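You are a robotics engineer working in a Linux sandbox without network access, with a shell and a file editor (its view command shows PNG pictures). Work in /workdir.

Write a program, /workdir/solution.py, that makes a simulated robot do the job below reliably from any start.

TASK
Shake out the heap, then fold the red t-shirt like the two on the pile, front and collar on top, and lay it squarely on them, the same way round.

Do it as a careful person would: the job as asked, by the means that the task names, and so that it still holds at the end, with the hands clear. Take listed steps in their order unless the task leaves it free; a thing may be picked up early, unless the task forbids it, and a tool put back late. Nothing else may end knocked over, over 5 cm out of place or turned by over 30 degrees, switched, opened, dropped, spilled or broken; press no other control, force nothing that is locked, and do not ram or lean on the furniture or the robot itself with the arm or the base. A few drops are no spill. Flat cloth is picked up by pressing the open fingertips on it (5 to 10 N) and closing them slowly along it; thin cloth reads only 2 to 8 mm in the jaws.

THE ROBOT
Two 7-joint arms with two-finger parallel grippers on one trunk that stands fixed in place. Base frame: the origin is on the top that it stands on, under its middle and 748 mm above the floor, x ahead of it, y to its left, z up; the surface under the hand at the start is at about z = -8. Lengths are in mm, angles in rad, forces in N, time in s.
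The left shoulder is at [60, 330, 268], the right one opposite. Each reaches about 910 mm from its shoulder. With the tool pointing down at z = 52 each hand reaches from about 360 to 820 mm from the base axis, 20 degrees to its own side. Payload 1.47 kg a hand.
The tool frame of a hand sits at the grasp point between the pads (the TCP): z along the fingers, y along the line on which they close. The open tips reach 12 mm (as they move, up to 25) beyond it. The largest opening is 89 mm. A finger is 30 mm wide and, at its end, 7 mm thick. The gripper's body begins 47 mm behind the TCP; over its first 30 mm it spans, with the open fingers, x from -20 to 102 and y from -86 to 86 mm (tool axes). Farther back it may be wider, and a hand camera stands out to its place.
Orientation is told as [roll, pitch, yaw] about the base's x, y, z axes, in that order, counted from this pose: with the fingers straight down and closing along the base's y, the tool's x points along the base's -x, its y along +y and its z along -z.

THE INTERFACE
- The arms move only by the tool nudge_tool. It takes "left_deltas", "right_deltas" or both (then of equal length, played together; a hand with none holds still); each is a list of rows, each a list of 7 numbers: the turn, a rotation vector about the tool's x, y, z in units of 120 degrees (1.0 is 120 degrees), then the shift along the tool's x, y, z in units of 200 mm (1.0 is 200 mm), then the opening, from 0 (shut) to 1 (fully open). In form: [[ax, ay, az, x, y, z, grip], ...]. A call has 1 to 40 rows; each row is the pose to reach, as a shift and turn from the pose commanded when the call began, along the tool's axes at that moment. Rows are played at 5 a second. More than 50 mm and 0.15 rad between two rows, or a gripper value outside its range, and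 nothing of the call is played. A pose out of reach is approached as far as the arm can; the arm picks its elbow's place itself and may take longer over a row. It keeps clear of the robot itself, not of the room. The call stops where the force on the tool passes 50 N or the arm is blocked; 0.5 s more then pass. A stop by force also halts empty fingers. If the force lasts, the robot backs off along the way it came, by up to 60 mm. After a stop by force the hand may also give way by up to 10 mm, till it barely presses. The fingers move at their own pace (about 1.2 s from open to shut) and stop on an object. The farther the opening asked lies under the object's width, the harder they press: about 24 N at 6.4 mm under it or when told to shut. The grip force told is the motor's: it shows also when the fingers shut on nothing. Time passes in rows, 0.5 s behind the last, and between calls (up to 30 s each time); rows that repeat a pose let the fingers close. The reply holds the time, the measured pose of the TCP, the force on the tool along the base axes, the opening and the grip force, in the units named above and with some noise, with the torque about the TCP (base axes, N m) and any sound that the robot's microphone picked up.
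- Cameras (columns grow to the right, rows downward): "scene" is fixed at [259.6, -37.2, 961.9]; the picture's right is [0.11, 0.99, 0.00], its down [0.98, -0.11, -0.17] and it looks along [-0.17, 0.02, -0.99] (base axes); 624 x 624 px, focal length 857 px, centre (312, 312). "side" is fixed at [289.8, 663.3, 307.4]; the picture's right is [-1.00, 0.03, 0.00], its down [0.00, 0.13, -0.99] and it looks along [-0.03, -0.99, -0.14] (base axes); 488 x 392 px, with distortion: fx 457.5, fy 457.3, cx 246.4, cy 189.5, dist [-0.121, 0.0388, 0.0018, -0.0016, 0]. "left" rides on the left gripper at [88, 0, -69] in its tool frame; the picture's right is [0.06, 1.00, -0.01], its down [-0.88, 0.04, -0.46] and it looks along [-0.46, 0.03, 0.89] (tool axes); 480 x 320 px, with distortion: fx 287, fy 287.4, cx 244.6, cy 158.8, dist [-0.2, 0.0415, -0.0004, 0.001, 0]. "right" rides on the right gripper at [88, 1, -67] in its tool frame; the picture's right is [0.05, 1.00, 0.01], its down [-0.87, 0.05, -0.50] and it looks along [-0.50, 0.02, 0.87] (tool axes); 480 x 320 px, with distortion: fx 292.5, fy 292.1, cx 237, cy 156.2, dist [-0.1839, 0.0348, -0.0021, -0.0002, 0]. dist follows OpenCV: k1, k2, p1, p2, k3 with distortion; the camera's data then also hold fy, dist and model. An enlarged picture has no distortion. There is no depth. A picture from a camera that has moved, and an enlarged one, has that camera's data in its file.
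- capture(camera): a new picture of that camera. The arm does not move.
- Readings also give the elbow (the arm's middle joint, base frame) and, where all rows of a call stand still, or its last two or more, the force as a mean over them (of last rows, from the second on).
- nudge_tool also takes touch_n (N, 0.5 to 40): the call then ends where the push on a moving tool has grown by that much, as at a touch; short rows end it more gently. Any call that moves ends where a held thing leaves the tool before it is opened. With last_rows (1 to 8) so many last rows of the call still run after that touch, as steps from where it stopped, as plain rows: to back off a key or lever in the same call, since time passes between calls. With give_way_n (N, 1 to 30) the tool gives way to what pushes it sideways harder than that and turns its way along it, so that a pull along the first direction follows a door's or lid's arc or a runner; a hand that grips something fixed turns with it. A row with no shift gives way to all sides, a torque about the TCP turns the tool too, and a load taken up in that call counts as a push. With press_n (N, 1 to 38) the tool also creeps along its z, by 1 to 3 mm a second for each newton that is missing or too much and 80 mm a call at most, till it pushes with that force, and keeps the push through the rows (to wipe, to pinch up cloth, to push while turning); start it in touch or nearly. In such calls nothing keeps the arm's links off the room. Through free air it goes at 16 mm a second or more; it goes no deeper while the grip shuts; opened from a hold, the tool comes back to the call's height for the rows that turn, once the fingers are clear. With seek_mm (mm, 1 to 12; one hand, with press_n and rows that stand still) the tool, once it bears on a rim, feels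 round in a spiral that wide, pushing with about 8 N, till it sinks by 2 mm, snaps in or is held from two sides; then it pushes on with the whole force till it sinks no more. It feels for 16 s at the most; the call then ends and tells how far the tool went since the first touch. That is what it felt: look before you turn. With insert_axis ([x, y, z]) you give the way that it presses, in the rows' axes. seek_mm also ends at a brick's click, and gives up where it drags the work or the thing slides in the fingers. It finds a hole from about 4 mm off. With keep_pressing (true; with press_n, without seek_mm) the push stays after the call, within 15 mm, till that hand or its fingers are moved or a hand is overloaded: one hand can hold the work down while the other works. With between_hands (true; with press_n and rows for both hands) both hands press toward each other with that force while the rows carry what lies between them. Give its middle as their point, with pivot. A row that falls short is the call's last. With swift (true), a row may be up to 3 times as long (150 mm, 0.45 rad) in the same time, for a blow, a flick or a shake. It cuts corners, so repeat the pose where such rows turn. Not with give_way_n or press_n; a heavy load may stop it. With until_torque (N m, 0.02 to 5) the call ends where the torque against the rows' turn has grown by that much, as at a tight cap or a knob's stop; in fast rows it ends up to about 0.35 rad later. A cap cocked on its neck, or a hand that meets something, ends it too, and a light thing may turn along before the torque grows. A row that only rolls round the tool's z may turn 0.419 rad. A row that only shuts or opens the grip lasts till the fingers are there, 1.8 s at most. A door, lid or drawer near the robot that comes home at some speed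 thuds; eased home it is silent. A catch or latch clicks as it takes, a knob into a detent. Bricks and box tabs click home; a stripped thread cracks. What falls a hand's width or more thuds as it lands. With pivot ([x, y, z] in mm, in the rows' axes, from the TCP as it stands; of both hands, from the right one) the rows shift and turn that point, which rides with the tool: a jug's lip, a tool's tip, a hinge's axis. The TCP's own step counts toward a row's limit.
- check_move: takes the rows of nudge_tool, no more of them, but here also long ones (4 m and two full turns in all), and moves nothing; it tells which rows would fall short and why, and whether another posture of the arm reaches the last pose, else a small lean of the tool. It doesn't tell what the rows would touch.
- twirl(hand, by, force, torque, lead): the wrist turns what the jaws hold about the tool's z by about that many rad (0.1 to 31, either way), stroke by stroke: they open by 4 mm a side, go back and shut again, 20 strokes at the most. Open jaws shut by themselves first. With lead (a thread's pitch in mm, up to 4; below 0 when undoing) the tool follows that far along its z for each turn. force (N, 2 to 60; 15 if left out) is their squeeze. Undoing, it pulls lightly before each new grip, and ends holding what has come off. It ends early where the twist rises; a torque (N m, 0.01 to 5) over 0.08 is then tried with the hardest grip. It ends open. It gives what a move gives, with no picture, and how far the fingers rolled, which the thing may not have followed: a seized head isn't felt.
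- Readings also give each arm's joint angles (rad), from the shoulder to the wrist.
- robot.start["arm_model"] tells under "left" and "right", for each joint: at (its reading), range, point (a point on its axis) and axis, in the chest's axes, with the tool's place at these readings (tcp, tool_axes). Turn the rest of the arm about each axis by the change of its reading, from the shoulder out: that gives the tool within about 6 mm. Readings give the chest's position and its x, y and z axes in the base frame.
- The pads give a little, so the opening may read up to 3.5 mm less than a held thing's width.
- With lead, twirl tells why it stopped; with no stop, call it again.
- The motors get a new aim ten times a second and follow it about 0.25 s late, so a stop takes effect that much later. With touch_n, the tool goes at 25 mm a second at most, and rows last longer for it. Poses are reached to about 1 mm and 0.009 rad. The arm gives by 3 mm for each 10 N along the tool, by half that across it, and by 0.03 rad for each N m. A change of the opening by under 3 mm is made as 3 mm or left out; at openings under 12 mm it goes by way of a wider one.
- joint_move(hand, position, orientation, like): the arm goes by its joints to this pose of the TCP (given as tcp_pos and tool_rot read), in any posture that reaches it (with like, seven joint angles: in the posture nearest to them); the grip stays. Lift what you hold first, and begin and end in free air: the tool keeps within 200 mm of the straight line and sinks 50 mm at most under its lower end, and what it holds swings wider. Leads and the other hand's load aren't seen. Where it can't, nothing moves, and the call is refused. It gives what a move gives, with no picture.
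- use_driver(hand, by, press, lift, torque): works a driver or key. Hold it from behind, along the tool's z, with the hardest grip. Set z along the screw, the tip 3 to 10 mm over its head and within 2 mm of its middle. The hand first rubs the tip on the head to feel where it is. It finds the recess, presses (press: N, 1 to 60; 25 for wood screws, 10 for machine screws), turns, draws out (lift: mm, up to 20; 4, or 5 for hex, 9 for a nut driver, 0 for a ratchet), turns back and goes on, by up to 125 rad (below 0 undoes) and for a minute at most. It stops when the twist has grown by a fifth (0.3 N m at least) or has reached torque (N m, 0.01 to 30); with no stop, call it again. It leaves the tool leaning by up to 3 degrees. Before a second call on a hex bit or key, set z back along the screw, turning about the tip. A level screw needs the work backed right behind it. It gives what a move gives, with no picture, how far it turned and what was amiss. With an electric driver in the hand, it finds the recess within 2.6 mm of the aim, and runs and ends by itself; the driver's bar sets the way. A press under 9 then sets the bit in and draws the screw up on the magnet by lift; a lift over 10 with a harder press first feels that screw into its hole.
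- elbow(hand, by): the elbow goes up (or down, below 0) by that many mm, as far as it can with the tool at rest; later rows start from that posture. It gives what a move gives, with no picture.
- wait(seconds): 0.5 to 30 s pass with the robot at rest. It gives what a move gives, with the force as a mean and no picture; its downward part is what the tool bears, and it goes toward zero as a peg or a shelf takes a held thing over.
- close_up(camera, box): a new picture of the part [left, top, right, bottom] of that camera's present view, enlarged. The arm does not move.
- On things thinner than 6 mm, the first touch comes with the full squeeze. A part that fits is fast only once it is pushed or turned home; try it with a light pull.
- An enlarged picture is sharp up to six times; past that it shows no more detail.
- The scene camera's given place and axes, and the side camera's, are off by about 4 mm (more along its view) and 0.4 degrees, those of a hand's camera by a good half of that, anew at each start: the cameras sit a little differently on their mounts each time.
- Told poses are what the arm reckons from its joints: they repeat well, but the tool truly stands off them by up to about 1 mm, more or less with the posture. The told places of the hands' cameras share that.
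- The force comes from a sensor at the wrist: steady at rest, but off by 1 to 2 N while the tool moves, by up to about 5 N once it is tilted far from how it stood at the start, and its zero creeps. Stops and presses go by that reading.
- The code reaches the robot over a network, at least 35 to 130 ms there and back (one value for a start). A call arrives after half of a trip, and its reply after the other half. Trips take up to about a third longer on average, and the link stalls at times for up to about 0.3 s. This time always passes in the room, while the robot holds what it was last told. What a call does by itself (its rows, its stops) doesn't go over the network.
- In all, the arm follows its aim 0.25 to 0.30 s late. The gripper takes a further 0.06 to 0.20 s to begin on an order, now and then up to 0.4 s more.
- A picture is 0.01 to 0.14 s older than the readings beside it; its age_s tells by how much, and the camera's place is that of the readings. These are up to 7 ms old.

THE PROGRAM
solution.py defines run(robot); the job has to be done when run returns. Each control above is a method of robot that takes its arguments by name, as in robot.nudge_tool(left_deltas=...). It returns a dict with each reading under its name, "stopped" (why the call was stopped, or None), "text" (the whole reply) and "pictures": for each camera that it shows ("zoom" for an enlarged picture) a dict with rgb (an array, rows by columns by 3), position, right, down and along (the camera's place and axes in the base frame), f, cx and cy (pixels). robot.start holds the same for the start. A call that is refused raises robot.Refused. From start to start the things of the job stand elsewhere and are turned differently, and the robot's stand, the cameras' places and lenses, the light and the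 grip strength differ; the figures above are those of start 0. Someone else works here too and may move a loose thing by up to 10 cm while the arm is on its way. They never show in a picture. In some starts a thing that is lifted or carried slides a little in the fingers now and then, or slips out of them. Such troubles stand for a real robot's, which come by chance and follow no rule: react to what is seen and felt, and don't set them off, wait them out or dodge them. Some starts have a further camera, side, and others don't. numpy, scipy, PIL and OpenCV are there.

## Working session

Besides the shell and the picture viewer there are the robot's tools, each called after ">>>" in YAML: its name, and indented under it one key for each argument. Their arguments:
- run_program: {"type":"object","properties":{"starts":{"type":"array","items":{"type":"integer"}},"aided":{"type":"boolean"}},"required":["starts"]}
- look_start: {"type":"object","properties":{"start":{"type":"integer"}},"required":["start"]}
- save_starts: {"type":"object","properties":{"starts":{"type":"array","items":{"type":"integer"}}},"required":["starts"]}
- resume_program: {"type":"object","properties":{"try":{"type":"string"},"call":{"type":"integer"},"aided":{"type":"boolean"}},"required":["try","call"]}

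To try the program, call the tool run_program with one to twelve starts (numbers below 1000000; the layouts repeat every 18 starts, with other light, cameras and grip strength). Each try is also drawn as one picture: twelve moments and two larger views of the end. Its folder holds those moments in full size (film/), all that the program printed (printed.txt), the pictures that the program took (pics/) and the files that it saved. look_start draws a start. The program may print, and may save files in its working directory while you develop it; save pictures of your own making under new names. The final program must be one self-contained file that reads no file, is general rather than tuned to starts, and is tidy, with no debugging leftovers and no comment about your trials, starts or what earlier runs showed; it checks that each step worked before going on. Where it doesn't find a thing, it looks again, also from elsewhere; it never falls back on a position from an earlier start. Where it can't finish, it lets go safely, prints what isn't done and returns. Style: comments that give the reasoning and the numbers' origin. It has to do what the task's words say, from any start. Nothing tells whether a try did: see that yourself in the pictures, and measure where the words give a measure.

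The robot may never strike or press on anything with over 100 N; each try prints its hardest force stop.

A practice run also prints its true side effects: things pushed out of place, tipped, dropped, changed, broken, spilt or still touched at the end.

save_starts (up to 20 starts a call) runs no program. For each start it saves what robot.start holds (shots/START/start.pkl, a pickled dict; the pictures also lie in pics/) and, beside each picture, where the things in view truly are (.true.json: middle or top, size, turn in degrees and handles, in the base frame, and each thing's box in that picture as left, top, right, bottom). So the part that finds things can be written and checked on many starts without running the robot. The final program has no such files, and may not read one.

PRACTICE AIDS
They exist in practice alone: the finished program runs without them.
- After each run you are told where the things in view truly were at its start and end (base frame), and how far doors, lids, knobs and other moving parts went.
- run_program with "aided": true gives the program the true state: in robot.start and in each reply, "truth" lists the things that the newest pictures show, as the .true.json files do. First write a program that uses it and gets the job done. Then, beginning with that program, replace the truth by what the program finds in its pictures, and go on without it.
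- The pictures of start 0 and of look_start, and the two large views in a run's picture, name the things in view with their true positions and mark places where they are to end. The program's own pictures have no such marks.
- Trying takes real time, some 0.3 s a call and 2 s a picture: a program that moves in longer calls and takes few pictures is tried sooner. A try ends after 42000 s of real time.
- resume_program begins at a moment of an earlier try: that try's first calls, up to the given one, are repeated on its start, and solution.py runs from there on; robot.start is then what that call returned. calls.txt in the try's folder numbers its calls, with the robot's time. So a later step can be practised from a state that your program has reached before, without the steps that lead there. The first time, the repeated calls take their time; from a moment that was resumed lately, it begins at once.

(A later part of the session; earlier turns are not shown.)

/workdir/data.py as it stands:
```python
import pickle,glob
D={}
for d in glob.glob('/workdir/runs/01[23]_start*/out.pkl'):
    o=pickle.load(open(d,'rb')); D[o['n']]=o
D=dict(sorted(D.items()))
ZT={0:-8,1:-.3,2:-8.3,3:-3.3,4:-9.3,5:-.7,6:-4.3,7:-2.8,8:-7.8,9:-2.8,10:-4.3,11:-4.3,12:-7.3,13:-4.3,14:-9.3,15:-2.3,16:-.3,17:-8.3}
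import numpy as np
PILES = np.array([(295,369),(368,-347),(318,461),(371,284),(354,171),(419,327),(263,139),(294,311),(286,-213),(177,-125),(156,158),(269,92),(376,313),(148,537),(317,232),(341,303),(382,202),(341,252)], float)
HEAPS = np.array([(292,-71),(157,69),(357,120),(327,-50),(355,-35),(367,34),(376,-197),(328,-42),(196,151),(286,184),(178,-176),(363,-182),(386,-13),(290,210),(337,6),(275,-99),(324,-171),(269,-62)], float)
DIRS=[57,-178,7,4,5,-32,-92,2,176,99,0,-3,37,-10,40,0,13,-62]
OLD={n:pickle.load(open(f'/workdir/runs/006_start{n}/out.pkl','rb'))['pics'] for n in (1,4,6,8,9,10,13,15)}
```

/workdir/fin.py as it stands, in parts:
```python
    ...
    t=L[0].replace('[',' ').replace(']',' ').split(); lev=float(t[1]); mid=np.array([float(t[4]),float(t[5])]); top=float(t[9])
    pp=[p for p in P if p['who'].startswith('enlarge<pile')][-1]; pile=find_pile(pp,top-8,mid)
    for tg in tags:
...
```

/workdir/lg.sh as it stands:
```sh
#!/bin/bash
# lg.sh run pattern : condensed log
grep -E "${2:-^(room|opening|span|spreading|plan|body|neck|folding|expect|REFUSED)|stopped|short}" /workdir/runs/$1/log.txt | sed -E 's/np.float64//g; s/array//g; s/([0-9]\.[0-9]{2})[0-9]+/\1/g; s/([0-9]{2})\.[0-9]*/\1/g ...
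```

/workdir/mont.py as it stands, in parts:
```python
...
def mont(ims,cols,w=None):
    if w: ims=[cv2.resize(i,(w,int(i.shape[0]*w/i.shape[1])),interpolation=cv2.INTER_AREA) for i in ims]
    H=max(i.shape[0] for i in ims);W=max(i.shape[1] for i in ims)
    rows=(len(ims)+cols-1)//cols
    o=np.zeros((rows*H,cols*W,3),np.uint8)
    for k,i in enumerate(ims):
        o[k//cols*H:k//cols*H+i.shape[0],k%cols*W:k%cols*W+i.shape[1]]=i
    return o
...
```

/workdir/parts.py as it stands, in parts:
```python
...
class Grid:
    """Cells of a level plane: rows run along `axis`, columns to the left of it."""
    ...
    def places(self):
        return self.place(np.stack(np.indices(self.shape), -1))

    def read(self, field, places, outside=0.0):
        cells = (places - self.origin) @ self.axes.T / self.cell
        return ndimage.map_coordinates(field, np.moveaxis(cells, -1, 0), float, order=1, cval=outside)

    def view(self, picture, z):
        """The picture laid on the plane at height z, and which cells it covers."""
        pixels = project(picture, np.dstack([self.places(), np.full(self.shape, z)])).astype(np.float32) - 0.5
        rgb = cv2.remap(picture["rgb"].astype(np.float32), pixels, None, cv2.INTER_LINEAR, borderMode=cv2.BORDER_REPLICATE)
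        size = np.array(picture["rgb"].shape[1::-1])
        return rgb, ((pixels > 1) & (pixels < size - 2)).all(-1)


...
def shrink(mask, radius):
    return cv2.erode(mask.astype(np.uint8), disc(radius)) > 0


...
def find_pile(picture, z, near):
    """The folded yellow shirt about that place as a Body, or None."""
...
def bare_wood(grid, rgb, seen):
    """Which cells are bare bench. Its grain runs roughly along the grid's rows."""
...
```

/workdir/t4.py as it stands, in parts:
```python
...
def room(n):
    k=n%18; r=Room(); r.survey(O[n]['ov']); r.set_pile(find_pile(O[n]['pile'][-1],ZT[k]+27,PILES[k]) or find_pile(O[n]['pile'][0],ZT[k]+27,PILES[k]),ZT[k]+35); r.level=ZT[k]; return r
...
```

>>> run_program:
  starts: [360,361,362,366,368,369,370,371,373,376,388,391]

```text
start 360: the program ran to its end; ended at 385 s after 169 calls; force stops 0; side effects: none; picture: runs/023_start360/film.png
truly, at the start (base frame, mm): red t-shirt middle [292.0, -71.0, 24.0], its own corners (two of the hem, then the upper outer ends) [[213.0, -69.0, -6.0], [286.0, -67.0, -6.0], [333.0, -174.0, -7.0], [244.0, 10.0, -7.0]], the middle of its top edge [374.0, -101.0, -3.0], 21% lying open; red banana plug middle [386.0, -384.0, -2.0], turned -71.0 degrees; red banana plug middle [291.0, -321.0, -2.0], turned -57.0 degrees; blue banana plug middle [309.0, -474.0, -2.0], turned -50.0 degrees; red patch lead middle [261.0, -406.0, -5.0]; blue banana plug middle [390.0, -551.0, -2.0], turned -64.0 degrees; folded yellow t-shirt middle [295.0, 369.0, 22.0]; wiring chart middle [647.0, -643.0, 125.0], turned -84.0 degrees; folded blue t-shirt middle [293.0, 377.0, 2.0]; blue patch lead middle [271.0, -569.0, -5.0]
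truly, at the end (base frame, mm): red t-shirt middle [282.0, 362.0, 35.0], its own corners (two of the hem, then the upper outer ends) [[290.0, 469.0, 39.0], [359.0, 415.0, 31.0], [325.0, 385.0, 33.0], [258.0, 420.0, 38.0]], the middle of its top edge [328.0, 467.0, 34.0], 27% lying open; door bolt middle [540.0, 702.0, 472.0], slid to 0.0 (shut 0.0, open 40.0); folded yellow t-shirt middle [294.0, 366.0, 15.0]; folded blue t-shirt middle [293.0, 376.0, 0.0]; red patch lead middle [261.0, -406.0, -5.0]; red banana plug middle [386.0, -384.0, -2.0], turned -71.0 degrees; red banana plug middle [291.0, -321.0, -2.0], turned -57.0 degrees
truly, parts that move: door bolt slides from 0 (shut) to 40 (open) mm: 0 at the start, 0 to 0 on the way, 0 at the end
edges [11. 10. 17. -2.] size 182 238 turn 2.0 over 9 rough 9.2 True
The red shirt lies folded on the pile.

start 361: the program ran to its end; ended at 343 s after 159 calls; force stops 0; side effects: none; picture: runs/023_start361/film.png
truly, at the start (base frame, mm): red t-shirt middle [157.0, 69.0, 32.0], its own corners (two of the hem, then the upper outer ends) [[237.0, 67.0, 1.0], [164.0, 65.0, 1.0], [116.0, 171.0, 1.0], [206.0, -13.0, 1.0]], the middle of its top edge [76.0, 98.0, 5.0], 21% lying open; folded yellow t-shirt middle [368.0, -347.0, 30.0]; red patch lead middle [259.0, 418.0, 3.0]; folded blue t-shirt middle [363.0, -354.0, 10.0]; red banana plug middle [192.0, 395.0, 6.0], turned 136.0 degrees; red banana plug middle [150.0, 412.0, 6.0], turned 101.0 degrees
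truly, at the end (base frame, mm): red t-shirt middle [381.0, -348.0, 41.0], its own corners (two of the hem, then the upper outer ends) [[285.0, -383.0, 42.0], [292.0, -302.0, 38.0], [356.0, -304.0, 42.0], [347.0, -383.0, 40.0]], the middle of its top edge [270.0, -377.0, 41.0], 26% lying open; folded yellow t-shirt middle [371.0, -347.0, 23.0]; folded blue t-shirt middle [363.0, -354.0, 7.0]; blue banana plug middle [238.0, 518.0, 6.0], turned 88.0 degrees; blue banana plug middle [229.0, 478.0, 6.0], turned 87.0 degrees; red patch lead middle [259.0, 418.0, 3.0]; blue patch lead middle [331.0, 503.0, 2.0]; red banana plug middle [192.0, 395.0, 6.0], turned 136.0 degrees
truly, parts that move: door bolt slides from 0 (shut) to 40 (open) mm: 0 at the start, 0 to 0 on the way, 0 at the end
edges [10.  8.  8. -4.] size 170 238 turn 2.0 over 10 rough 12.5 True
The red shirt lies folded on the pile.

start 362: the program ran to its end; ended at 321 s after 162 calls; force stops 0; side effects: none; picture: runs/023_start362/film.png
truly, at the start (base frame, mm): red t-shirt middle [357.0, 120.0, 24.0], its own corners (two of the hem, then the upper outer ends) [[278.0, 116.0, -7.0], [351.0, 123.0, -7.0], [406.0, 20.0, -7.0], [303.0, 197.0, -7.0]], the middle of its top edge [441.0, 96.0, -3.0], 20% lying open; folded yellow t-shirt middle [318.0, 461.0, 22.0]; red banana plug middle [415.0, -272.0, -2.0], turned -101.0 degrees; red banana plug middle [344.0, -275.0, -2.0], turned -22.0 degrees; folded blue t-shirt middle [322.0, 468.0, 2.0]; red patch lead middle [299.0, -292.0, -6.0]
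truly, at the end (base frame, mm): red t-shirt middle [302.0, 459.0, 33.0], its own corners (two of the hem, then the upper outer ends) [[388.0, 502.0, 31.0], [387.0, 441.0, 26.0], [342.0, 403.0, 31.0], [318.0, 495.0, 30.0]], the middle of its top edge [417.0, 482.0, 33.0], 26% lying open; folded yellow t-shirt middle [315.0, 461.0, 15.0]; folded blue t-shirt middle [322.0, 468.0, -1.0]; blue patch lead middle [244.0, -396.0, -5.0]; blue banana plug middle [341.0, -430.0, -2.0], turned -93.0 degrees; blue banana plug middle [344.0, -372.0, -2.0], turned -93.0 degrees
truly, parts that move: door bolt slides from 0 (shut) to 40 (open) mm: 0 at the start, 0 to 0 on the way, 0 at the end
edges [ 5.  8.  1. -3.] size 171 224 turn -0.0 over 7 rough 8.8 True
The red shirt lies folded on the pile.

start 366: the program ran to its end; ended at 372 s after 167 calls; force stops 0; side effects: none; picture: runs/023_start366/film.png
truly, at the start (base frame, mm): red t-shirt middle [376.0, -197.0, 27.0], its own corners (two of the hem, then the upper outer ends) [[300.0, -175.0, -3.0], [371.0, -192.0, -3.0], [390.0, -307.0, -3.0], [349.0, -107.0, -3.0]], the middle of its top edge [447.0, -247.0, 1.0], 21% lying open; red banana plug middle [383.0, -487.0, 2.0], turned -104.0 degrees; red banana plug middle [397.0, -528.0, 1.0], turned -96.0 degrees; red patch lead middle [293.0, -496.0, -2.0]; blue banana plug middle [274.0, -571.0, 1.0], turned -36.0 degrees; folded yellow t-shirt middle [263.0, 139.0, 26.0]; blue banana plug middle [366.0, -643.0, 2.0], turned -50.0 degrees; folded blue t-shirt middle [269.0, 133.0, 6.0]; blue patch lead middle [253.0, -676.0, -2.0]
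truly, at the end (base frame, mm): red t-shirt middle [265.0, 139.0, 41.0], its own corners (two of the hem, then the upper outer ends) [[322.0, 46.0, 37.0], [225.0, 45.0, 36.0], [213.0, 113.0, 44.0], [261.0, 123.0, 48.0]], the middle of its top edge [265.0, 24.0, 41.0], 25% lying open; folded yellow t-shirt middle [263.0, 140.0, 20.0]
truly, parts that move: door bolt slides from 0 (shut) to 40 (open) mm: 0 at the start, 0 to 0 on the way, 0 at the end
edges [13. -4.  8. -5.] size 167 226 turn 4.0 over 8 rough 8.5 False
The job is not done: the shirt's collar does not show.

start 368: the program ran to its end; ended at 351 s after 174 calls; force stops 0; side effects: none; picture: runs/023_start368/film.png
truly, at the start (base frame, mm): red t-shirt middle [196.0, 151.0, 24.0], its own corners (two of the hem, then the upper outer ends) [[275.0, 144.0, -6.0], [203.0, 147.0, -6.0], [161.0, 256.0, -7.0], [240.0, 67.0, -7.0]], the middle of its top edge [117.0, 185.0, -3.0], 21% lying open; red patch lead middle [234.0, 505.0, -5.0]; red banana plug middle [177.0, 461.0, -2.0], turned 87.0 degrees; red banana plug middle [115.0, 490.0, -2.0], turned 111.0 degrees; blue banana plug middle [169.0, 585.0, -2.0], turned 115.0 degrees; blue patch lead middle [221.0, 651.0, -5.0]; folded yellow t-shirt middle [286.0, -213.0, 22.0]
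truly, at the end (base frame, mm): red t-shirt middle [300.0, -216.0, 34.0], its own corners (two of the hem, then the upper outer ends) [[174.0, -251.0, 38.0], [223.0, -160.0, 33.0], [311.0, -164.0, 37.0], [243.0, -244.0, 37.0]], the middle of its top edge [194.0, -193.0, 34.0], 25% lying open; folded yellow t-shirt middle [294.0, -211.0, 16.0]; red patch lead middle [234.0, 505.0, -5.0]; red banana plug middle [177.0, 461.0, -2.0], turned 87.0 degrees; folded blue t-shirt middle [282.0, -220.0, 0.0]; blue banana plug middle [169.0, 585.0, -2.0], turned 115.0 degrees; red banana plug middle [115.0, 490.0, -2.0], turned 111.0 degrees; blue patch lead middle [221.0, 651.0, -5.0]; blue banana plug middle [115.0, 604.0, -2.0], turned 134.0 degrees
edges [ 6.  7.  2. -9.] size 169 226 turn 0.0 over 8 rough 8.9 True
The red shirt lies folded on the pile.

start 369: the program ran to its end; ended at 347 s after 174 calls; force stops 0; side effects: none; picture: runs/023_start369/film.png
truly, at the start (base frame, mm): red t-shirt middle [286.0, 184.0, 29.0], its own corners (two of the hem, then the upper outer ends) [[365.0, 176.0, -1.0], [292.0, 180.0, -1.0], [253.0, 290.0, -2.0], [328.0, 100.0, -2.0]], the middle of its top edge [207.0, 220.0, 3.0], 21% lying open; red patch lead middle [288.0, 514.0, 0.0]; red banana plug middle [235.0, 588.0, 3.0], turned 56.0 degrees; blue patch lead middle [329.0, 673.0, 0.0]; red banana plug middle [167.0, 520.0, 3.0], turned 80.0 degrees; blue banana plug middle [247.0, 658.0, 3.0], turned 81.0 degrees
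truly, at the end (base frame, mm): red t-shirt middle [171.0, -142.0, 52.0], its own corners (two of the hem, then the upper outer ends) [[106.0, -48.0, 46.0], [209.0, -53.0, 43.0], [197.0, -138.0, 42.0], [120.0, -136.0, 47.0]], the middle of its top edge [150.0, -39.0, 40.0], 25% lying open; folded yellow t-shirt middle [177.0, -125.0, 25.0]; folded blue t-shirt middle [170.0, -120.0, 7.0]; red patch lead middle [288.0, 514.0, 0.0]; red banana plug middle [167.0, 520.0, 3.0], turned 80.0 degrees; red banana plug middle [235.0, 588.0, 3.0], turned 56.0 degrees
Setback: an arm fell short.
edges [-2. 14. 13.  4.] size 181 222 turn -0.0 over 12 rough 14.6 True
The red shirt lies folded on the pile.

start 370: the program ran to its end; ended at 240 s after 87 calls; force stops 0; side effects: none; picture: runs/023_start370/film.png
truly, at the start (base frame, mm): red t-shirt middle [178.0, -176.0, 28.0], its own corners (two of the hem, then the upper outer ends) [[102.0, -198.0, -3.0], [171.0, -174.0, -3.0], [249.0, -261.0, -3.0], [107.0, -113.0, -3.0]], the middle of its top edge [265.0, -179.0, 1.0], 20% lying open; red banana plug middle [262.0, -413.0, 2.0], turned -72.0 degrees; blue banana plug middle [271.0, -560.0, 2.0], turned -40.0 degrees; red banana plug middle [194.0, -545.0, 2.0], turned -102.0 degrees; blue banana plug middle [216.0, -597.0, 2.0], turned -20.0 degrees; red patch lead middle [140.0, -463.0, -1.0]; blue patch lead middle [183.0, -646.0, -1.0]; wiring chart middle [560.0, -751.0, 129.0], turned -83.0 degrees
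truly, at the end (base frame, mm): red t-shirt middle [343.0, -200.0, 1.0], its own corners (two of the hem, then the upper outer ends) [[183.0, 21.0, 1.0], [494.0, 23.0, 8.0], [566.0, -288.0, 3.0], [127.0, -302.0, 12.0]], the middle of its top edge [349.0, -395.0, 2.0], 95% lying open; red banana plug middle [262.0, -414.0, 2.0], turned -72.0 degrees; folded yellow t-shirt middle [156.0, 159.0, 26.0]; folded blue t-shirt middle [161.0, 165.0, 6.0]; red patch lead middle [140.0, -463.0, -1.0]; blue banana plug middle [271.0, -560.0, 2.0], turned -40.0 degrees; red banana plug middle [194.0, -545.0, 2.0], turned -102.0 degrees; blue banana plug middle [216.0, -597.0, 2.0], turned -20.0 degrees; blue patch lead middle [183.0, -646.0, -1.0]
Setback: the arms cannot do that where the shirt lies.
The job is not done: the shirt is not on the pile.

start 371: the program ran to its end; ended at 319 s after 154 calls; force stops 0; side effects: none; picture: runs/023_start371/film.png
truly, at the start (base frame, mm): red t-shirt middle [363.0, -182.0, 27.0], its own corners (two of the hem, then the upper outer ends) [[285.0, -192.0, -3.0], [357.0, -179.0, -3.0], [419.0, -278.0, -3.0], [304.0, -109.0, -3.0]], the middle of its top edge [448.0, -200.0, 1.0], 20% lying open; blue banana plug middle [358.0, -558.0, 1.0], turned -80.0 degrees; red banana plug middle [318.0, -507.0, 1.0], turned -82.0 degrees; red banana plug middle [322.0, -450.0, 1.0], turned -88.0 degrees; blue banana plug middle [340.0, -622.0, 1.0], turned -87.0 degrees; folded yellow t-shirt middle [269.0, 92.0, 25.0]; blue patch lead middle [251.0, -594.0, -2.0]; red patch lead middle [222.0, -485.0, -2.0]; folded blue t-shirt middle [275.0, 98.0, 5.0]; wiring chart middle [594.0, -816.0, 128.0], turned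 -92.0 degrees
truly, at the end (base frame, mm): red t-shirt middle [258.0, 99.0, 47.0], its own corners (two of the hem, then the upper outer ends) [[349.0, 128.0, 43.0], [339.0, 71.0, 39.0], [295.0, 44.0, 55.0], [308.0, 143.0, 54.0]], the middle of its top edge [371.0, 105.0, 38.0], 25% lying open; folded yellow t-shirt middle [267.0, 95.0, 23.0]; folded blue t-shirt middle [274.0, 100.0, 5.0]
truly, parts that move: door bolt slides from 0 (shut) to 40 (open) mm: 0 at the start, 0 to 0 on the way, 0 at the end
Setback: an arm fell short.
The job is not done: the shirt is not on the pile.

start 373: the program ran to its end; ended at 280 s after 112 calls; force stops 1, the hardest at 78 N; side effects: none; picture: runs/023_start373/film.png
truly, at the start (base frame, mm): red t-shirt middle [290.0, 210.0, 27.0], its own corners (two of the hem, then the upper outer ends) [[212.0, 197.0, -3.0], [283.0, 213.0, -3.0], [350.0, 118.0, -3.0], [227.0, 280.0, -3.0]], the middle of its top edge [376.0, 197.0, 1.0], 21% lying open; folded yellow t-shirt middle [148.0, 537.0, 25.0]; red banana plug middle [280.0, -93.0, 1.0], turned -89.0 degrees; folded blue t-shirt middle [155.0, 542.0, 5.0]; red banana plug middle [269.0, -115.0, 1.0], turned -98.0 degrees; blue banana plug middle [329.0, -169.0, 1.0], turned -75.0 degrees; red patch lead middle [179.0, -100.0, 0.0]; blue banana plug middle [336.0, -245.0, 1.0], turned -119.0 degrees; blue patch lead middle [239.0, -216.0, -2.0]
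truly, at the end (base frame, mm): red t-shirt middle [352.0, 84.0, 1.0], its own corners (two of the hem, then the upper outer ends) [[625.0, 109.0, 1.0], [467.0, -167.0, 4.0], [188.0, -48.0, -3.0], [381.0, 299.0, -3.0]], the middle of its top edge [180.0, 182.0, -1.0], 95% lying open; folded yellow t-shirt middle [163.0, 538.0, 19.0]; folded blue t-shirt middle [199.0, 534.0, 4.0]
Setback: stopped in row 3 (right hand): the force on the tool passed its limit at 78 N (the readings are from after the stop); the commanded pose is now the measured one.
The job is not done: the shirt is not on the pile.

start 376: the program ran to its end; ended at 570 s after 248 calls; force stops 0; side effects: none; picture: runs/023_start376/film.png
truly, at the start (base frame, mm): red t-shirt middle [324.0, -171.0, 32.0], its own corners (two of the hem, then the upper outer ends) [[245.0, -174.0, 1.0], [318.0, -167.0, 1.0], [372.0, -271.0, 1.0], [271.0, -93.0, 1.0]], the middle of its top edge [408.0, -195.0, 5.0], 20% lying open; red banana plug middle [366.0, -421.0, 6.0], turned -103.0 degrees; red banana plug middle [326.0, -496.0, 6.0], turned -97.0 degrees; red patch lead middle [251.0, -442.0, 3.0]; blue patch lead middle [277.0, -577.0, 3.0]; blue banana plug middle [382.0, -620.0, 6.0], turned -131.0 degrees; blue banana plug middle [333.0, -612.0, 6.0], turned -69.0 degrees; folded yellow t-shirt middle [382.0, 202.0, 30.0]; folded blue t-shirt middle [386.0, 210.0, 10.0]
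truly, at the end (base frame, mm): red t-shirt middle [391.0, 208.0, 41.0], its own corners (two of the hem, then the upper outer ends) [[451.0, 265.0, 38.0], [453.0, 148.0, 36.0], [462.0, 161.0, 45.0], [422.0, 268.0, 44.0]], the middle of its top edge [502.0, 231.0, 24.0], 27% lying open; folded yellow t-shirt middle [382.0, 203.0, 24.0]; folded blue t-shirt middle [386.0, 210.0, 8.0]; red patch lead middle [251.0, -442.0, 3.0]; red banana plug middle [326.0, -496.0, 6.0], turned -97.0 degrees; blue patch lead middle [277.0, -577.0, 3.0]; blue banana plug middle [333.0, -612.0, 6.0], turned -69.0 degrees; red banana plug middle [366.0, -421.0, 6.0], turned -103.0 degrees; blue banana plug middle [382.0, -620.0, 6.0], turned -131.0 degrees
Trying again: the shirt slipped out of the fingers.
edges [ 17. -14.   2.   0.] size 172 218 turn -3.0 over 6 rough 7.0 True
The red shirt lies folded on the pile.

start 388: the program ran to its end; ended at 468 s after 199 calls; force stops 0; side effects: none; picture: runs/023_start388/film.png
truly, at the start (base frame, mm): red t-shirt middle [178.0, -176.0, 28.0], its own corners (two of the hem, then the upper outer ends) [[102.0, -198.0, -3.0], [171.0, -174.0, -3.0], [249.0, -261.0, -3.0], [107.0, -113.0, -3.0]], the middle of its top edge [265.0, -179.0, 1.0], 20% lying open; blue banana plug middle [271.0, -560.0, 2.0], turned -40.0 degrees; red banana plug middle [262.0, -413.0, 2.0], turned -72.0 degrees; wiring chart middle [560.0, -751.0, 129.0], turned -83.0 degrees; folded yellow t-shirt middle [156.0, 158.0, 26.0]; folded blue t-shirt middle [161.0, 165.0, 6.0]; red patch lead middle [140.0, -463.0, -1.0]
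truly, at the end (base frame, mm): red t-shirt middle [143.0, 158.0, 39.0], its own corners (two of the hem, then the upper outer ends) [[234.0, 226.0, 39.0], [228.0, 143.0, 35.0], [177.0, 117.0, 33.0], [157.0, 252.0, 53.0]], the middle of its top edge [271.0, 143.0, 37.0], 26% lying open; folded yellow t-shirt middle [153.0, 159.0, 20.0]; folded blue t-shirt middle [161.0, 165.0, 4.0]; red banana plug middle [194.0, -545.0, 2.0], turned -102.0 degrees; red banana plug middle [262.0, -414.0, 2.0], turned -72.0 degrees; blue banana plug middle [216.0, -597.0, 2.0], turned -20.0 degrees; red patch lead middle [140.0, -463.0, -1.0]; blue patch lead middle [183.0, -646.0, -1.0]
truly, parts that move: door bolt slides from 0 (shut) to 40 (open) mm: 0 at the start, 0 to 0 on the way, 0 at the end
edges [17.  5.  9.  2.] size 173 240 turn 0.0 over 15 rough 10.3 True
The red shirt lies folded on the pile.

start 391: the program ran to its end; ended at 472 s after 221 calls; force stops 0; side effects: tp chart was pushed out of place; ts pile was pushed out of place; picture: runs/023_start391/film.png
truly, at the start (base frame, mm): red t-shirt middle [290.0, 210.0, 27.0], its own corners (two of the hem, then the upper outer ends) [[212.0, 197.0, -3.0], [283.0, 213.0, -3.0], [350.0, 118.0, -3.0], [226.0, 281.0, -3.0]], the middle of its top edge [376.0, 198.0, 1.0], 21% lying open; red banana plug middle [280.0, -93.0, 1.0], turned -89.0 degrees; blue banana plug middle [329.0, -169.0, 1.0], turned -75.0 degrees; red banana plug middle [269.0, -115.0, 1.0], turned -98.0 degrees; folded yellow t-shirt middle [148.0, 537.0, 25.0]; folded blue t-shirt middle [154.0, 542.0, 5.0]; blue banana plug middle [336.0, -245.0, 1.0], turned -119.0 degrees; red patch lead middle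 [179.0, -100.0, 0.0]
truly, at the end (base frame, mm): red t-shirt middle [210.0, 522.0, 31.0], its own corners (two of the hem, then the upper outer ends) [[352.0, 495.0, 37.0], [343.0, 430.0, 36.0], [203.0, 499.0, 42.0], [245.0, 544.0, 49.0]], the middle of its top edge [253.0, 585.0, 44.0], 31% lying open
edges [12.  1.  4. -3.] size 164 224 turn 1.0 over 7 rough 9.9 True
The red shirt lies folded on the pile.
The job is not done: the pile is not back in its place.
```

```bash
cd /workdir; OMP_NUM_THREADS=1 python3 fin.py '023_*' 330 4 final && echo ok
```

```text
Traceback (most recent call last):
  File "/workdir/fin.py", line 16, in <module>
    if tg.startswith('fin'): g=Grid(pile.outline.middle,150,300/(w-1),-pile.up); z=top+10
                                    ^^^^^^^^^^^^
AttributeError: 'NoneType' object has no attribute 'outline'
```

```bash
cd /workdir && python3 - <<'EOF'
s=open('fin.py').read()
s=s.replace("pp=[p for p in P if p['who'].startswith('enlarge<pile')][-1]; pile=find_pile(pp,top-8,mid)",
"""pp=[p for p in P if p['who'].startswith('enlarge<pile') and not p['tag'].startswith('finb')][-1]
    ray=pp['along']+(240-pp['cx'])/pp['f']*pp['right']+(160-pp['cy'])/pp['f']*pp['down']; mid=(pp['position']+ray*(top-pp['position'][2])/ray[2])[:2]; pile=find_pile(pp,top-8,mid)""")
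open('fin.py','w').write(s)
EOF
OMP_NUM_THREADS=1 python3 fin.py '023_*' 330 5 final && echo ok
```

```text
ok
```

View /workdir/tmp/a.png

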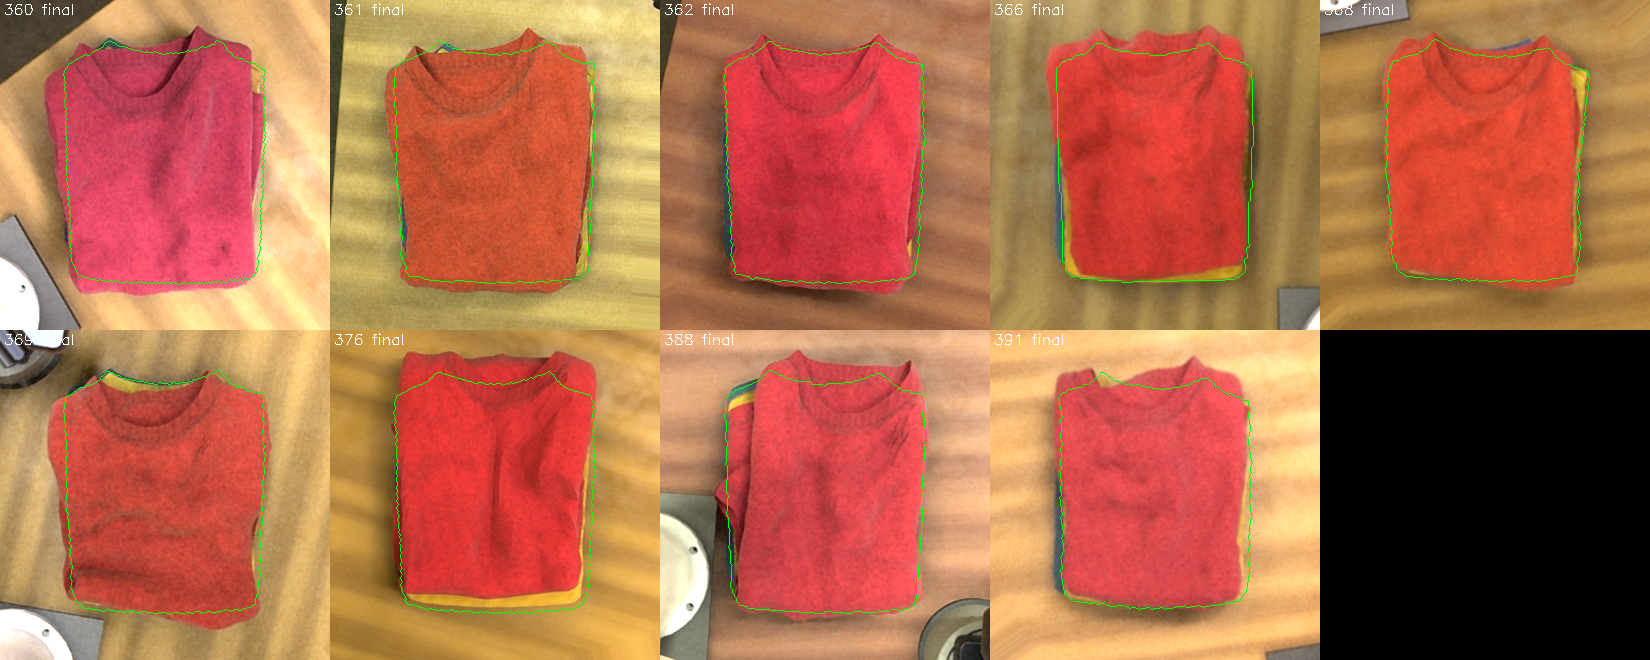

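```bash
cd /workdir && ./lg.sh 023_start373 '^(room|stack|fetch|slid|from|goal|opening|spreading|plan|body|folding|expect|REFUSED)|stopped|short' 260; grep -B8 -A3 "78 N" runs/023_start373/log.txt | cut -c1-330 | head -30
```

```text
[26s t=30] touch_bench<get_bearings<work stopped in row 19 left hand: the force on the tool changed by as much as was asked; the commanded | l [411 479 20] F[0.1,0.0,1.0] w40 el[149 366 550] j7 -2.4
room -4.27 668 pile [142 544] -11 178 219 31
stacking 9676 61,-61,0,8,20
fetching 94 [140 -40]
slid True [140 -40] 0.0
stacking 49 58,-58,0,0,20
body None False False
opening 27 [544,150 ],[-1.,0.] 176
opening 27 [544,150 ],[-1.,0.] 176
plan 26 {'left': [[215,283,-4.27,3.83,0.35,0.29,42],[252,358,1.73,3.1,0.45,-0.02,0.0]],'right': [[348,120,-4.27,6.43,0.0,0.0,42],[252,-58,1.73,5.69,0.0,0.0,0.0]]}
[516s t=138] stretch<shake_out<spread<work stopped in row 19 left hand: the force on the tool changed by as much as was asked; the commanded | l [399 362 398] F[0.0,-0.5,-0.3] w2.4 el[-14 332 556] j7 -0.1 | r [400 -61 399] F[0.1,0.5,-0.5] w3.1 el[ 73 -319 565]
opening 15 [548,160 ],[-1.,0.] 406
body [545,126],[-0.99,0.1 ],321,293,4.03,-13,[311,295,295,291,292,293,292,293,289,288,287,285,309] False False
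goal 141 [550,-29],[-0.87,0.5 ],0
spreading False 141 [550,-29],[-0.87,0.5 ],0
plan 13 {'left': [[548,270,-4.27,1.47,-0.02,-0.15,32],[604,110,1.73,1.05,-0.37,-0.13,0.0]],'right': [[520,-15,-4.27,4.61,0.0,0.0,34],[457,-147,1.73,4.19,0.22,-0.12,0.0]]}
body [546,-28],[-0.87,0.49],324,439,3.75,-2.0,[347,382,396,411,422,433,427,433,429,412,398,384,355] True False
folding cost 118 0
expect 321 439 got [547 -29] [-0.87 0.49] 323 441 3.16 73
plan 7 {'left': [[147,-20,-4.27,2.63,0.26,-0.15,47],[236,138,6.73,2.63,0.51,0.29,0.0]],'right': [[452,-155,-4.27,5.77,0.0,-0.0,40],[514,-44,6.73,5.77,0.12,0.22,0.0]]}
[1000s t=238] pinch<turn_over<fold_first_side<persist< stopped in row 3 right hand: the force on the tool passed its limit at 78 N the readings are from | l [152 -22 75] F[0.1,-0.9,-0.3] w46 el[ 91 258 555] j7 0.5 | r [ 454 -152 94] F[-1.4,-0.9,4.3] w40 el[ 13
from home [-126 45] -0.91 174 212
slid True [-126 45] 0.0
[1041s t=269] slide<return_pile stopped in row 3 left hand: the held thing left the tool; the commanded pose is now the measured o | l [ 99 560 82] F[-0.4,0.2,0.2] w84 el[-57 247 529] j7 1.2
from home [-19 8.4 ] -0.02 171 196
   route right [3, 6, 6, 6, 9]
[998s t=236.4] swing<reach<approach<pinch<turn_over<fol  | r [ 452 -155  147] F[-0.2, -0.1, 0.0] w88.4 el[ 100 -311  562] j7 -2.2
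   check can<approach<pinch<turn_over<fold_first_ every row is in reach
[998s t=237.7] approach<pinch<turn_over<fold_first_side  | l [153 -24  97] F[0.4, -0.6, 0.3] w46.9 el[ 84 271 559] j7 0.5 | r [ 452 -155   95] F[-0.5, -0.3, -0.3] w40.1 el[ 131 -302  556] j7 -2.2
   pic 23 side_left capture<pinch<turn_over<fold_first_side< {}
drift [0. 0.]
   pic 24 side_right capture<pinch<turn_over<fold_first_side< {}
drift [ 0. -0.]
[1000s t=238.8] pinch<turn_over<fold_first_side<persist< stopped in row 3 (right hand): the force on the tool passed its limit at 78 N (the readings are from | l [152 -22  75] F[0.1, -0.9, -0.3] w46.9 el[ 91 258 555] j7 0.5 | r [ 454 -152   94] F[-1.4, -0.9, 4.3] w40.5 el[ 135 -300  554] j7 -2.2
[1001s t=240.2] let_go<work  | l [152 -23 136] F[0.5, -0.6, -0.1] w46.9 el[ 73 291 563] j7 0.6 | r [ 453 -152  153] F[-0.2, 0.0, -0.2] w40.1 el[ 100 -310  562] j7 -2.2
[1002s t=241.3] withdraw<let_go<work  | l [152 -23 192] F[0.4, -0.6, 0.0] w46.9 el[ 60 313 565] j7 0.6 | r [ 453 -152  209] F[-0.4, 0.0, -0.1] w40.1 el[  78 -317  565] j7 -2.2
[1003s t=242.9] let_go  | l [152 -24 253] F[0.5, -0.6, 0.2] w46.9 el[ 52 326 566] j7 0.6 | r [ 453 -153  269] F[-0.3, 0.0, -0.2] w40.1 el[  65 -321  566] j7 -2.2
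```

```bash
cd /workdir && cat > pv.py <<'EOF'
# pv.py RUN i,j,k [cols]: raw pictures by index
import sys,pickle,cv2,numpy as np; from mont import mont
ims=[]
for a,b in zip(sys.argv[1::2],sys.argv[2::2]):
    P=pickle.load(open(f'runs/{a}/pics.pkl','rb'))
    for i in b.split(','):
        p=P[int(i)]; im=np.ascontiguousarray(p['rgb'][:,:,::-1]); cv2.putText(im,f"{a[9:]} {i} {p['tag']} {np.round(p['position'])}",(3,14),0,.45,(255,255,255),1); ims.append(im)
cv2.imwrite('tmp/a.png',mont(ims,min(3,len(ims))))
EOF
python3 pv.py 023_start373 2,3,19,21,24,1; ls runs/023_start373/film | head -30; cat shots/13/pics/*.true.json | python3 -c "
import sys,re
s=sys.stdin.read(); i=s.find('chart'); print(s[i-20:i+400] if i>0 else 'none')"; grep -l chart shots/*/pics/*.true.json | head -3
```

```text
00_0s.png
01_13s.png
02_31s.png
03_63s.png
04_74s.png
05_119s.png
06_142s.png
07_160s.png
08_204s.png
09_228s.png
10_259s.png
11_280s.png
none
shots/10/pics/000_left.true.json
shots/10/pics/000_right.true.json
shots/10/pics/000_scene.true.json
```

View /workdir/tmp/a.png

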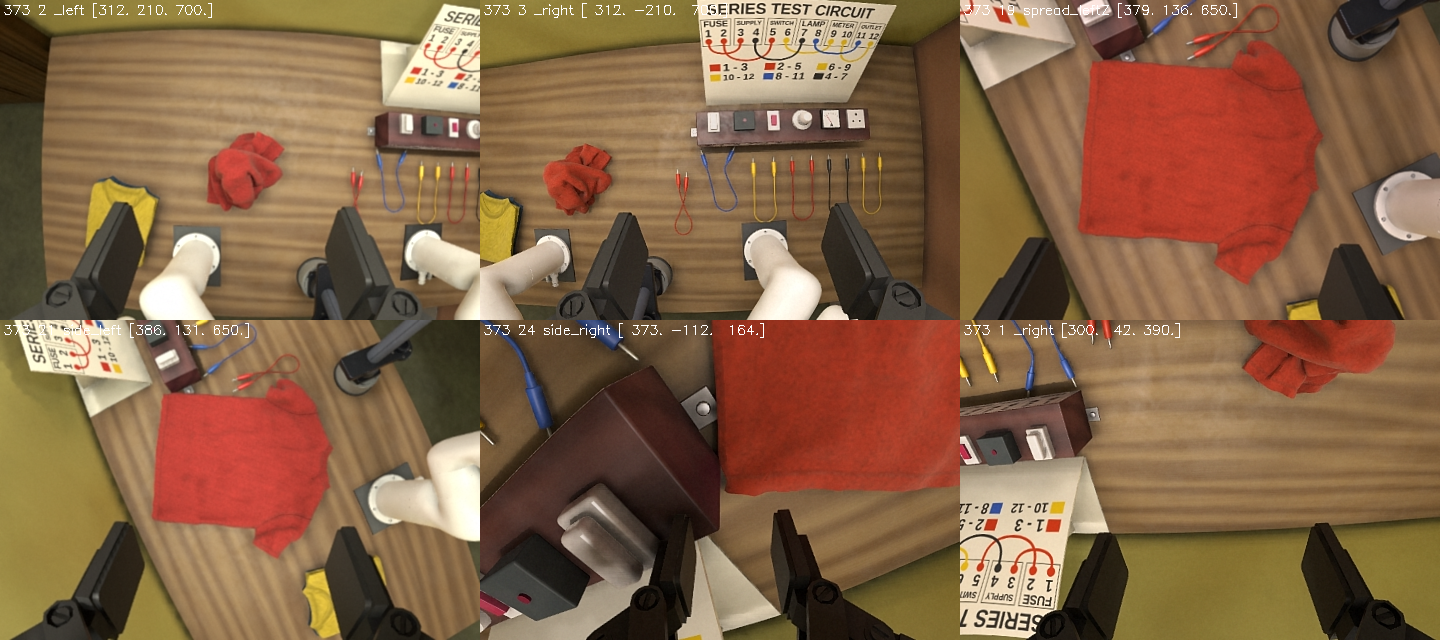

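```bash
cd /workdir && python3 - <<'EOF'
import json,glob
for n in range(18):
    got=set()
    for f in glob.glob(f'shots/{n}/pics/*.true.json'):
        J=json.load(open(f)); J=J if isinstance(J,list) else J.get('things',J)
        for t in J:
            if 'chart' in t['name']: got.add(str({k:v for k,v in t.items() if k not in('box','name')}))
    print(n,list(got)[:1])
EOF
grep -h "wiring chart" runs/*/pics.pkl -c | head -1; cat t19.py
```

```text
0 []
1 []
2 []
3 []
4 ["{'centre': [662.0, -724.0, 123.0], 'size': [420.0, 193.0, 265.0], 'yaw': -89.0, 'tilt': 0, 'foot_top_z': [-9.0, 256.0]}"]
5 []
6 []
7 []
8 []
9 []
10 ["{'centre': [560.0, -751.0, 129.0], 'size': [420.0, 193.0, 265.0], 'yaw': -83.0, 'tilt': 0, 'foot_top_z': [-4.0, 261.0]}"]
11 []
12 []
13 []
14 []
15 []
16 ["{'centre': [621.0, -767.0, 133.0], 'size': [420.0, 193.0, 265.0], 'yaw': -88.0, 'tilt': 0, 'foot_top_z': [0.0, 265.0]}"]
17 []
0
from parts import *; import pickle,sys; from data import ZT,PILES,HEAPS; from mont import mont
from multiprocessing import Pool
O=pickle.load(open('tmp/ov.pkl','rb'))
def f(n):
    P=O[n]['ov']; r=Room(); r.survey(P); g=Grid((380,0),(420,760),10.0); X=g.places(); A,B=(g.view(p,0)[0] for p in P)
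    im=np.where(X[...,1:]>0,A,B); m=r.grid.read(r.margins,X,-99)<0; im[m]=im[m]*.4+[0,30,130]; im=im.astype(np.uint8)[::-1,::-1,::-1].copy(); cv2.putText(im,str(n),(1,9),0,.35,(255,255,255),1); return im
if __name__=='__main__':
    N=sorted([n for n in O if n>17],key=lambda n:(n%18,n)); cv2.imwrite('tmp/a.png',mont(Pool(2).map(f,N),11))
```

```bash
cd /workdir && cat collect.py && python3 collect.py && cat > t23.py <<'EOF'
from parts import *; import pickle,sys; from mont import mont; from t4 import room,O
ims=[]
for n in map(int,sys.argv[1:]):
    P=O[n]['ov']; r=room(n); s=1 if n%18 in(1,8,9) else -1
    g=Grid((420,s*(200 if n%18==13 else 500)),(300,330),1.6); X=g.places()
    for k,p in enumerate(P):
        im=g.view(p,0)[0]; b=r.grid.read(1.*bare_wood(r.grid,*r.grid.view(p,0)),X)>.5; im[b&~shrink(b,1)]=[0,255,0]
        m=r.grid.read(r.margins,X,-99)<0; im[m&~shrink(m,1)]=[0,80,255]
        H=r.grid.read(r.heights,X)
        for lev,c in ((80,[255,255,255]),(200,[255,0,255])): m=H>lev; im[m&~shrink(m,1)]=c
        im=im.astype(np.uint8)[::-1,::-1,::-1].copy(); cv2.putText(im,str(n),(3,14),0,.5,(255,255,255),1); ims.append(im)
cv2.imwrite('tmp/a.png',mont(ims,4))
EOF
OMP_NUM_THREADS=1 python3 t23.py 373 391 362 368
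```

```text
# gather overview / pile pictures of all logged runs -> tmp/ov.pkl
import pickle,glob,numpy as np
from data import D,ZT,PILES,DIRS
out={}
for d in sorted(glob.glob('runs/01[23]_start*')):
    try: o=pickle.load(open(d+'/out.pkl','rb'))
    except Exception: continue
    n=int(d.split('start')[1]); out[n]=dict(ov=[o['survey_left'],o['survey_right']],pile=[o[k] for k in ('pileZ','pile2Z') if k in o])
for d in sorted(glob.glob('runs/01[4-9]_start*')+glob.glob('runs/0[2-9]?_start*')):
    try: P=pickle.load(open(d+'/pics.pkl','rb')); n=int(d.split('start')[1])
    except Exception: continue
    ov=[p for p in P if 'overviews' in p.get('who','')][:2]
    if len(ov)==2: out[n]=dict(ov=ov,pile=[p for p in P if p['who'].startswith('enlarge<pile<get')])
for v in out.values():
    for p in v['ov']+v['pile']: p.pop('truth',None)
pickle.dump(out,open('tmp/ov.pkl','wb')); print(len(out))
121
```

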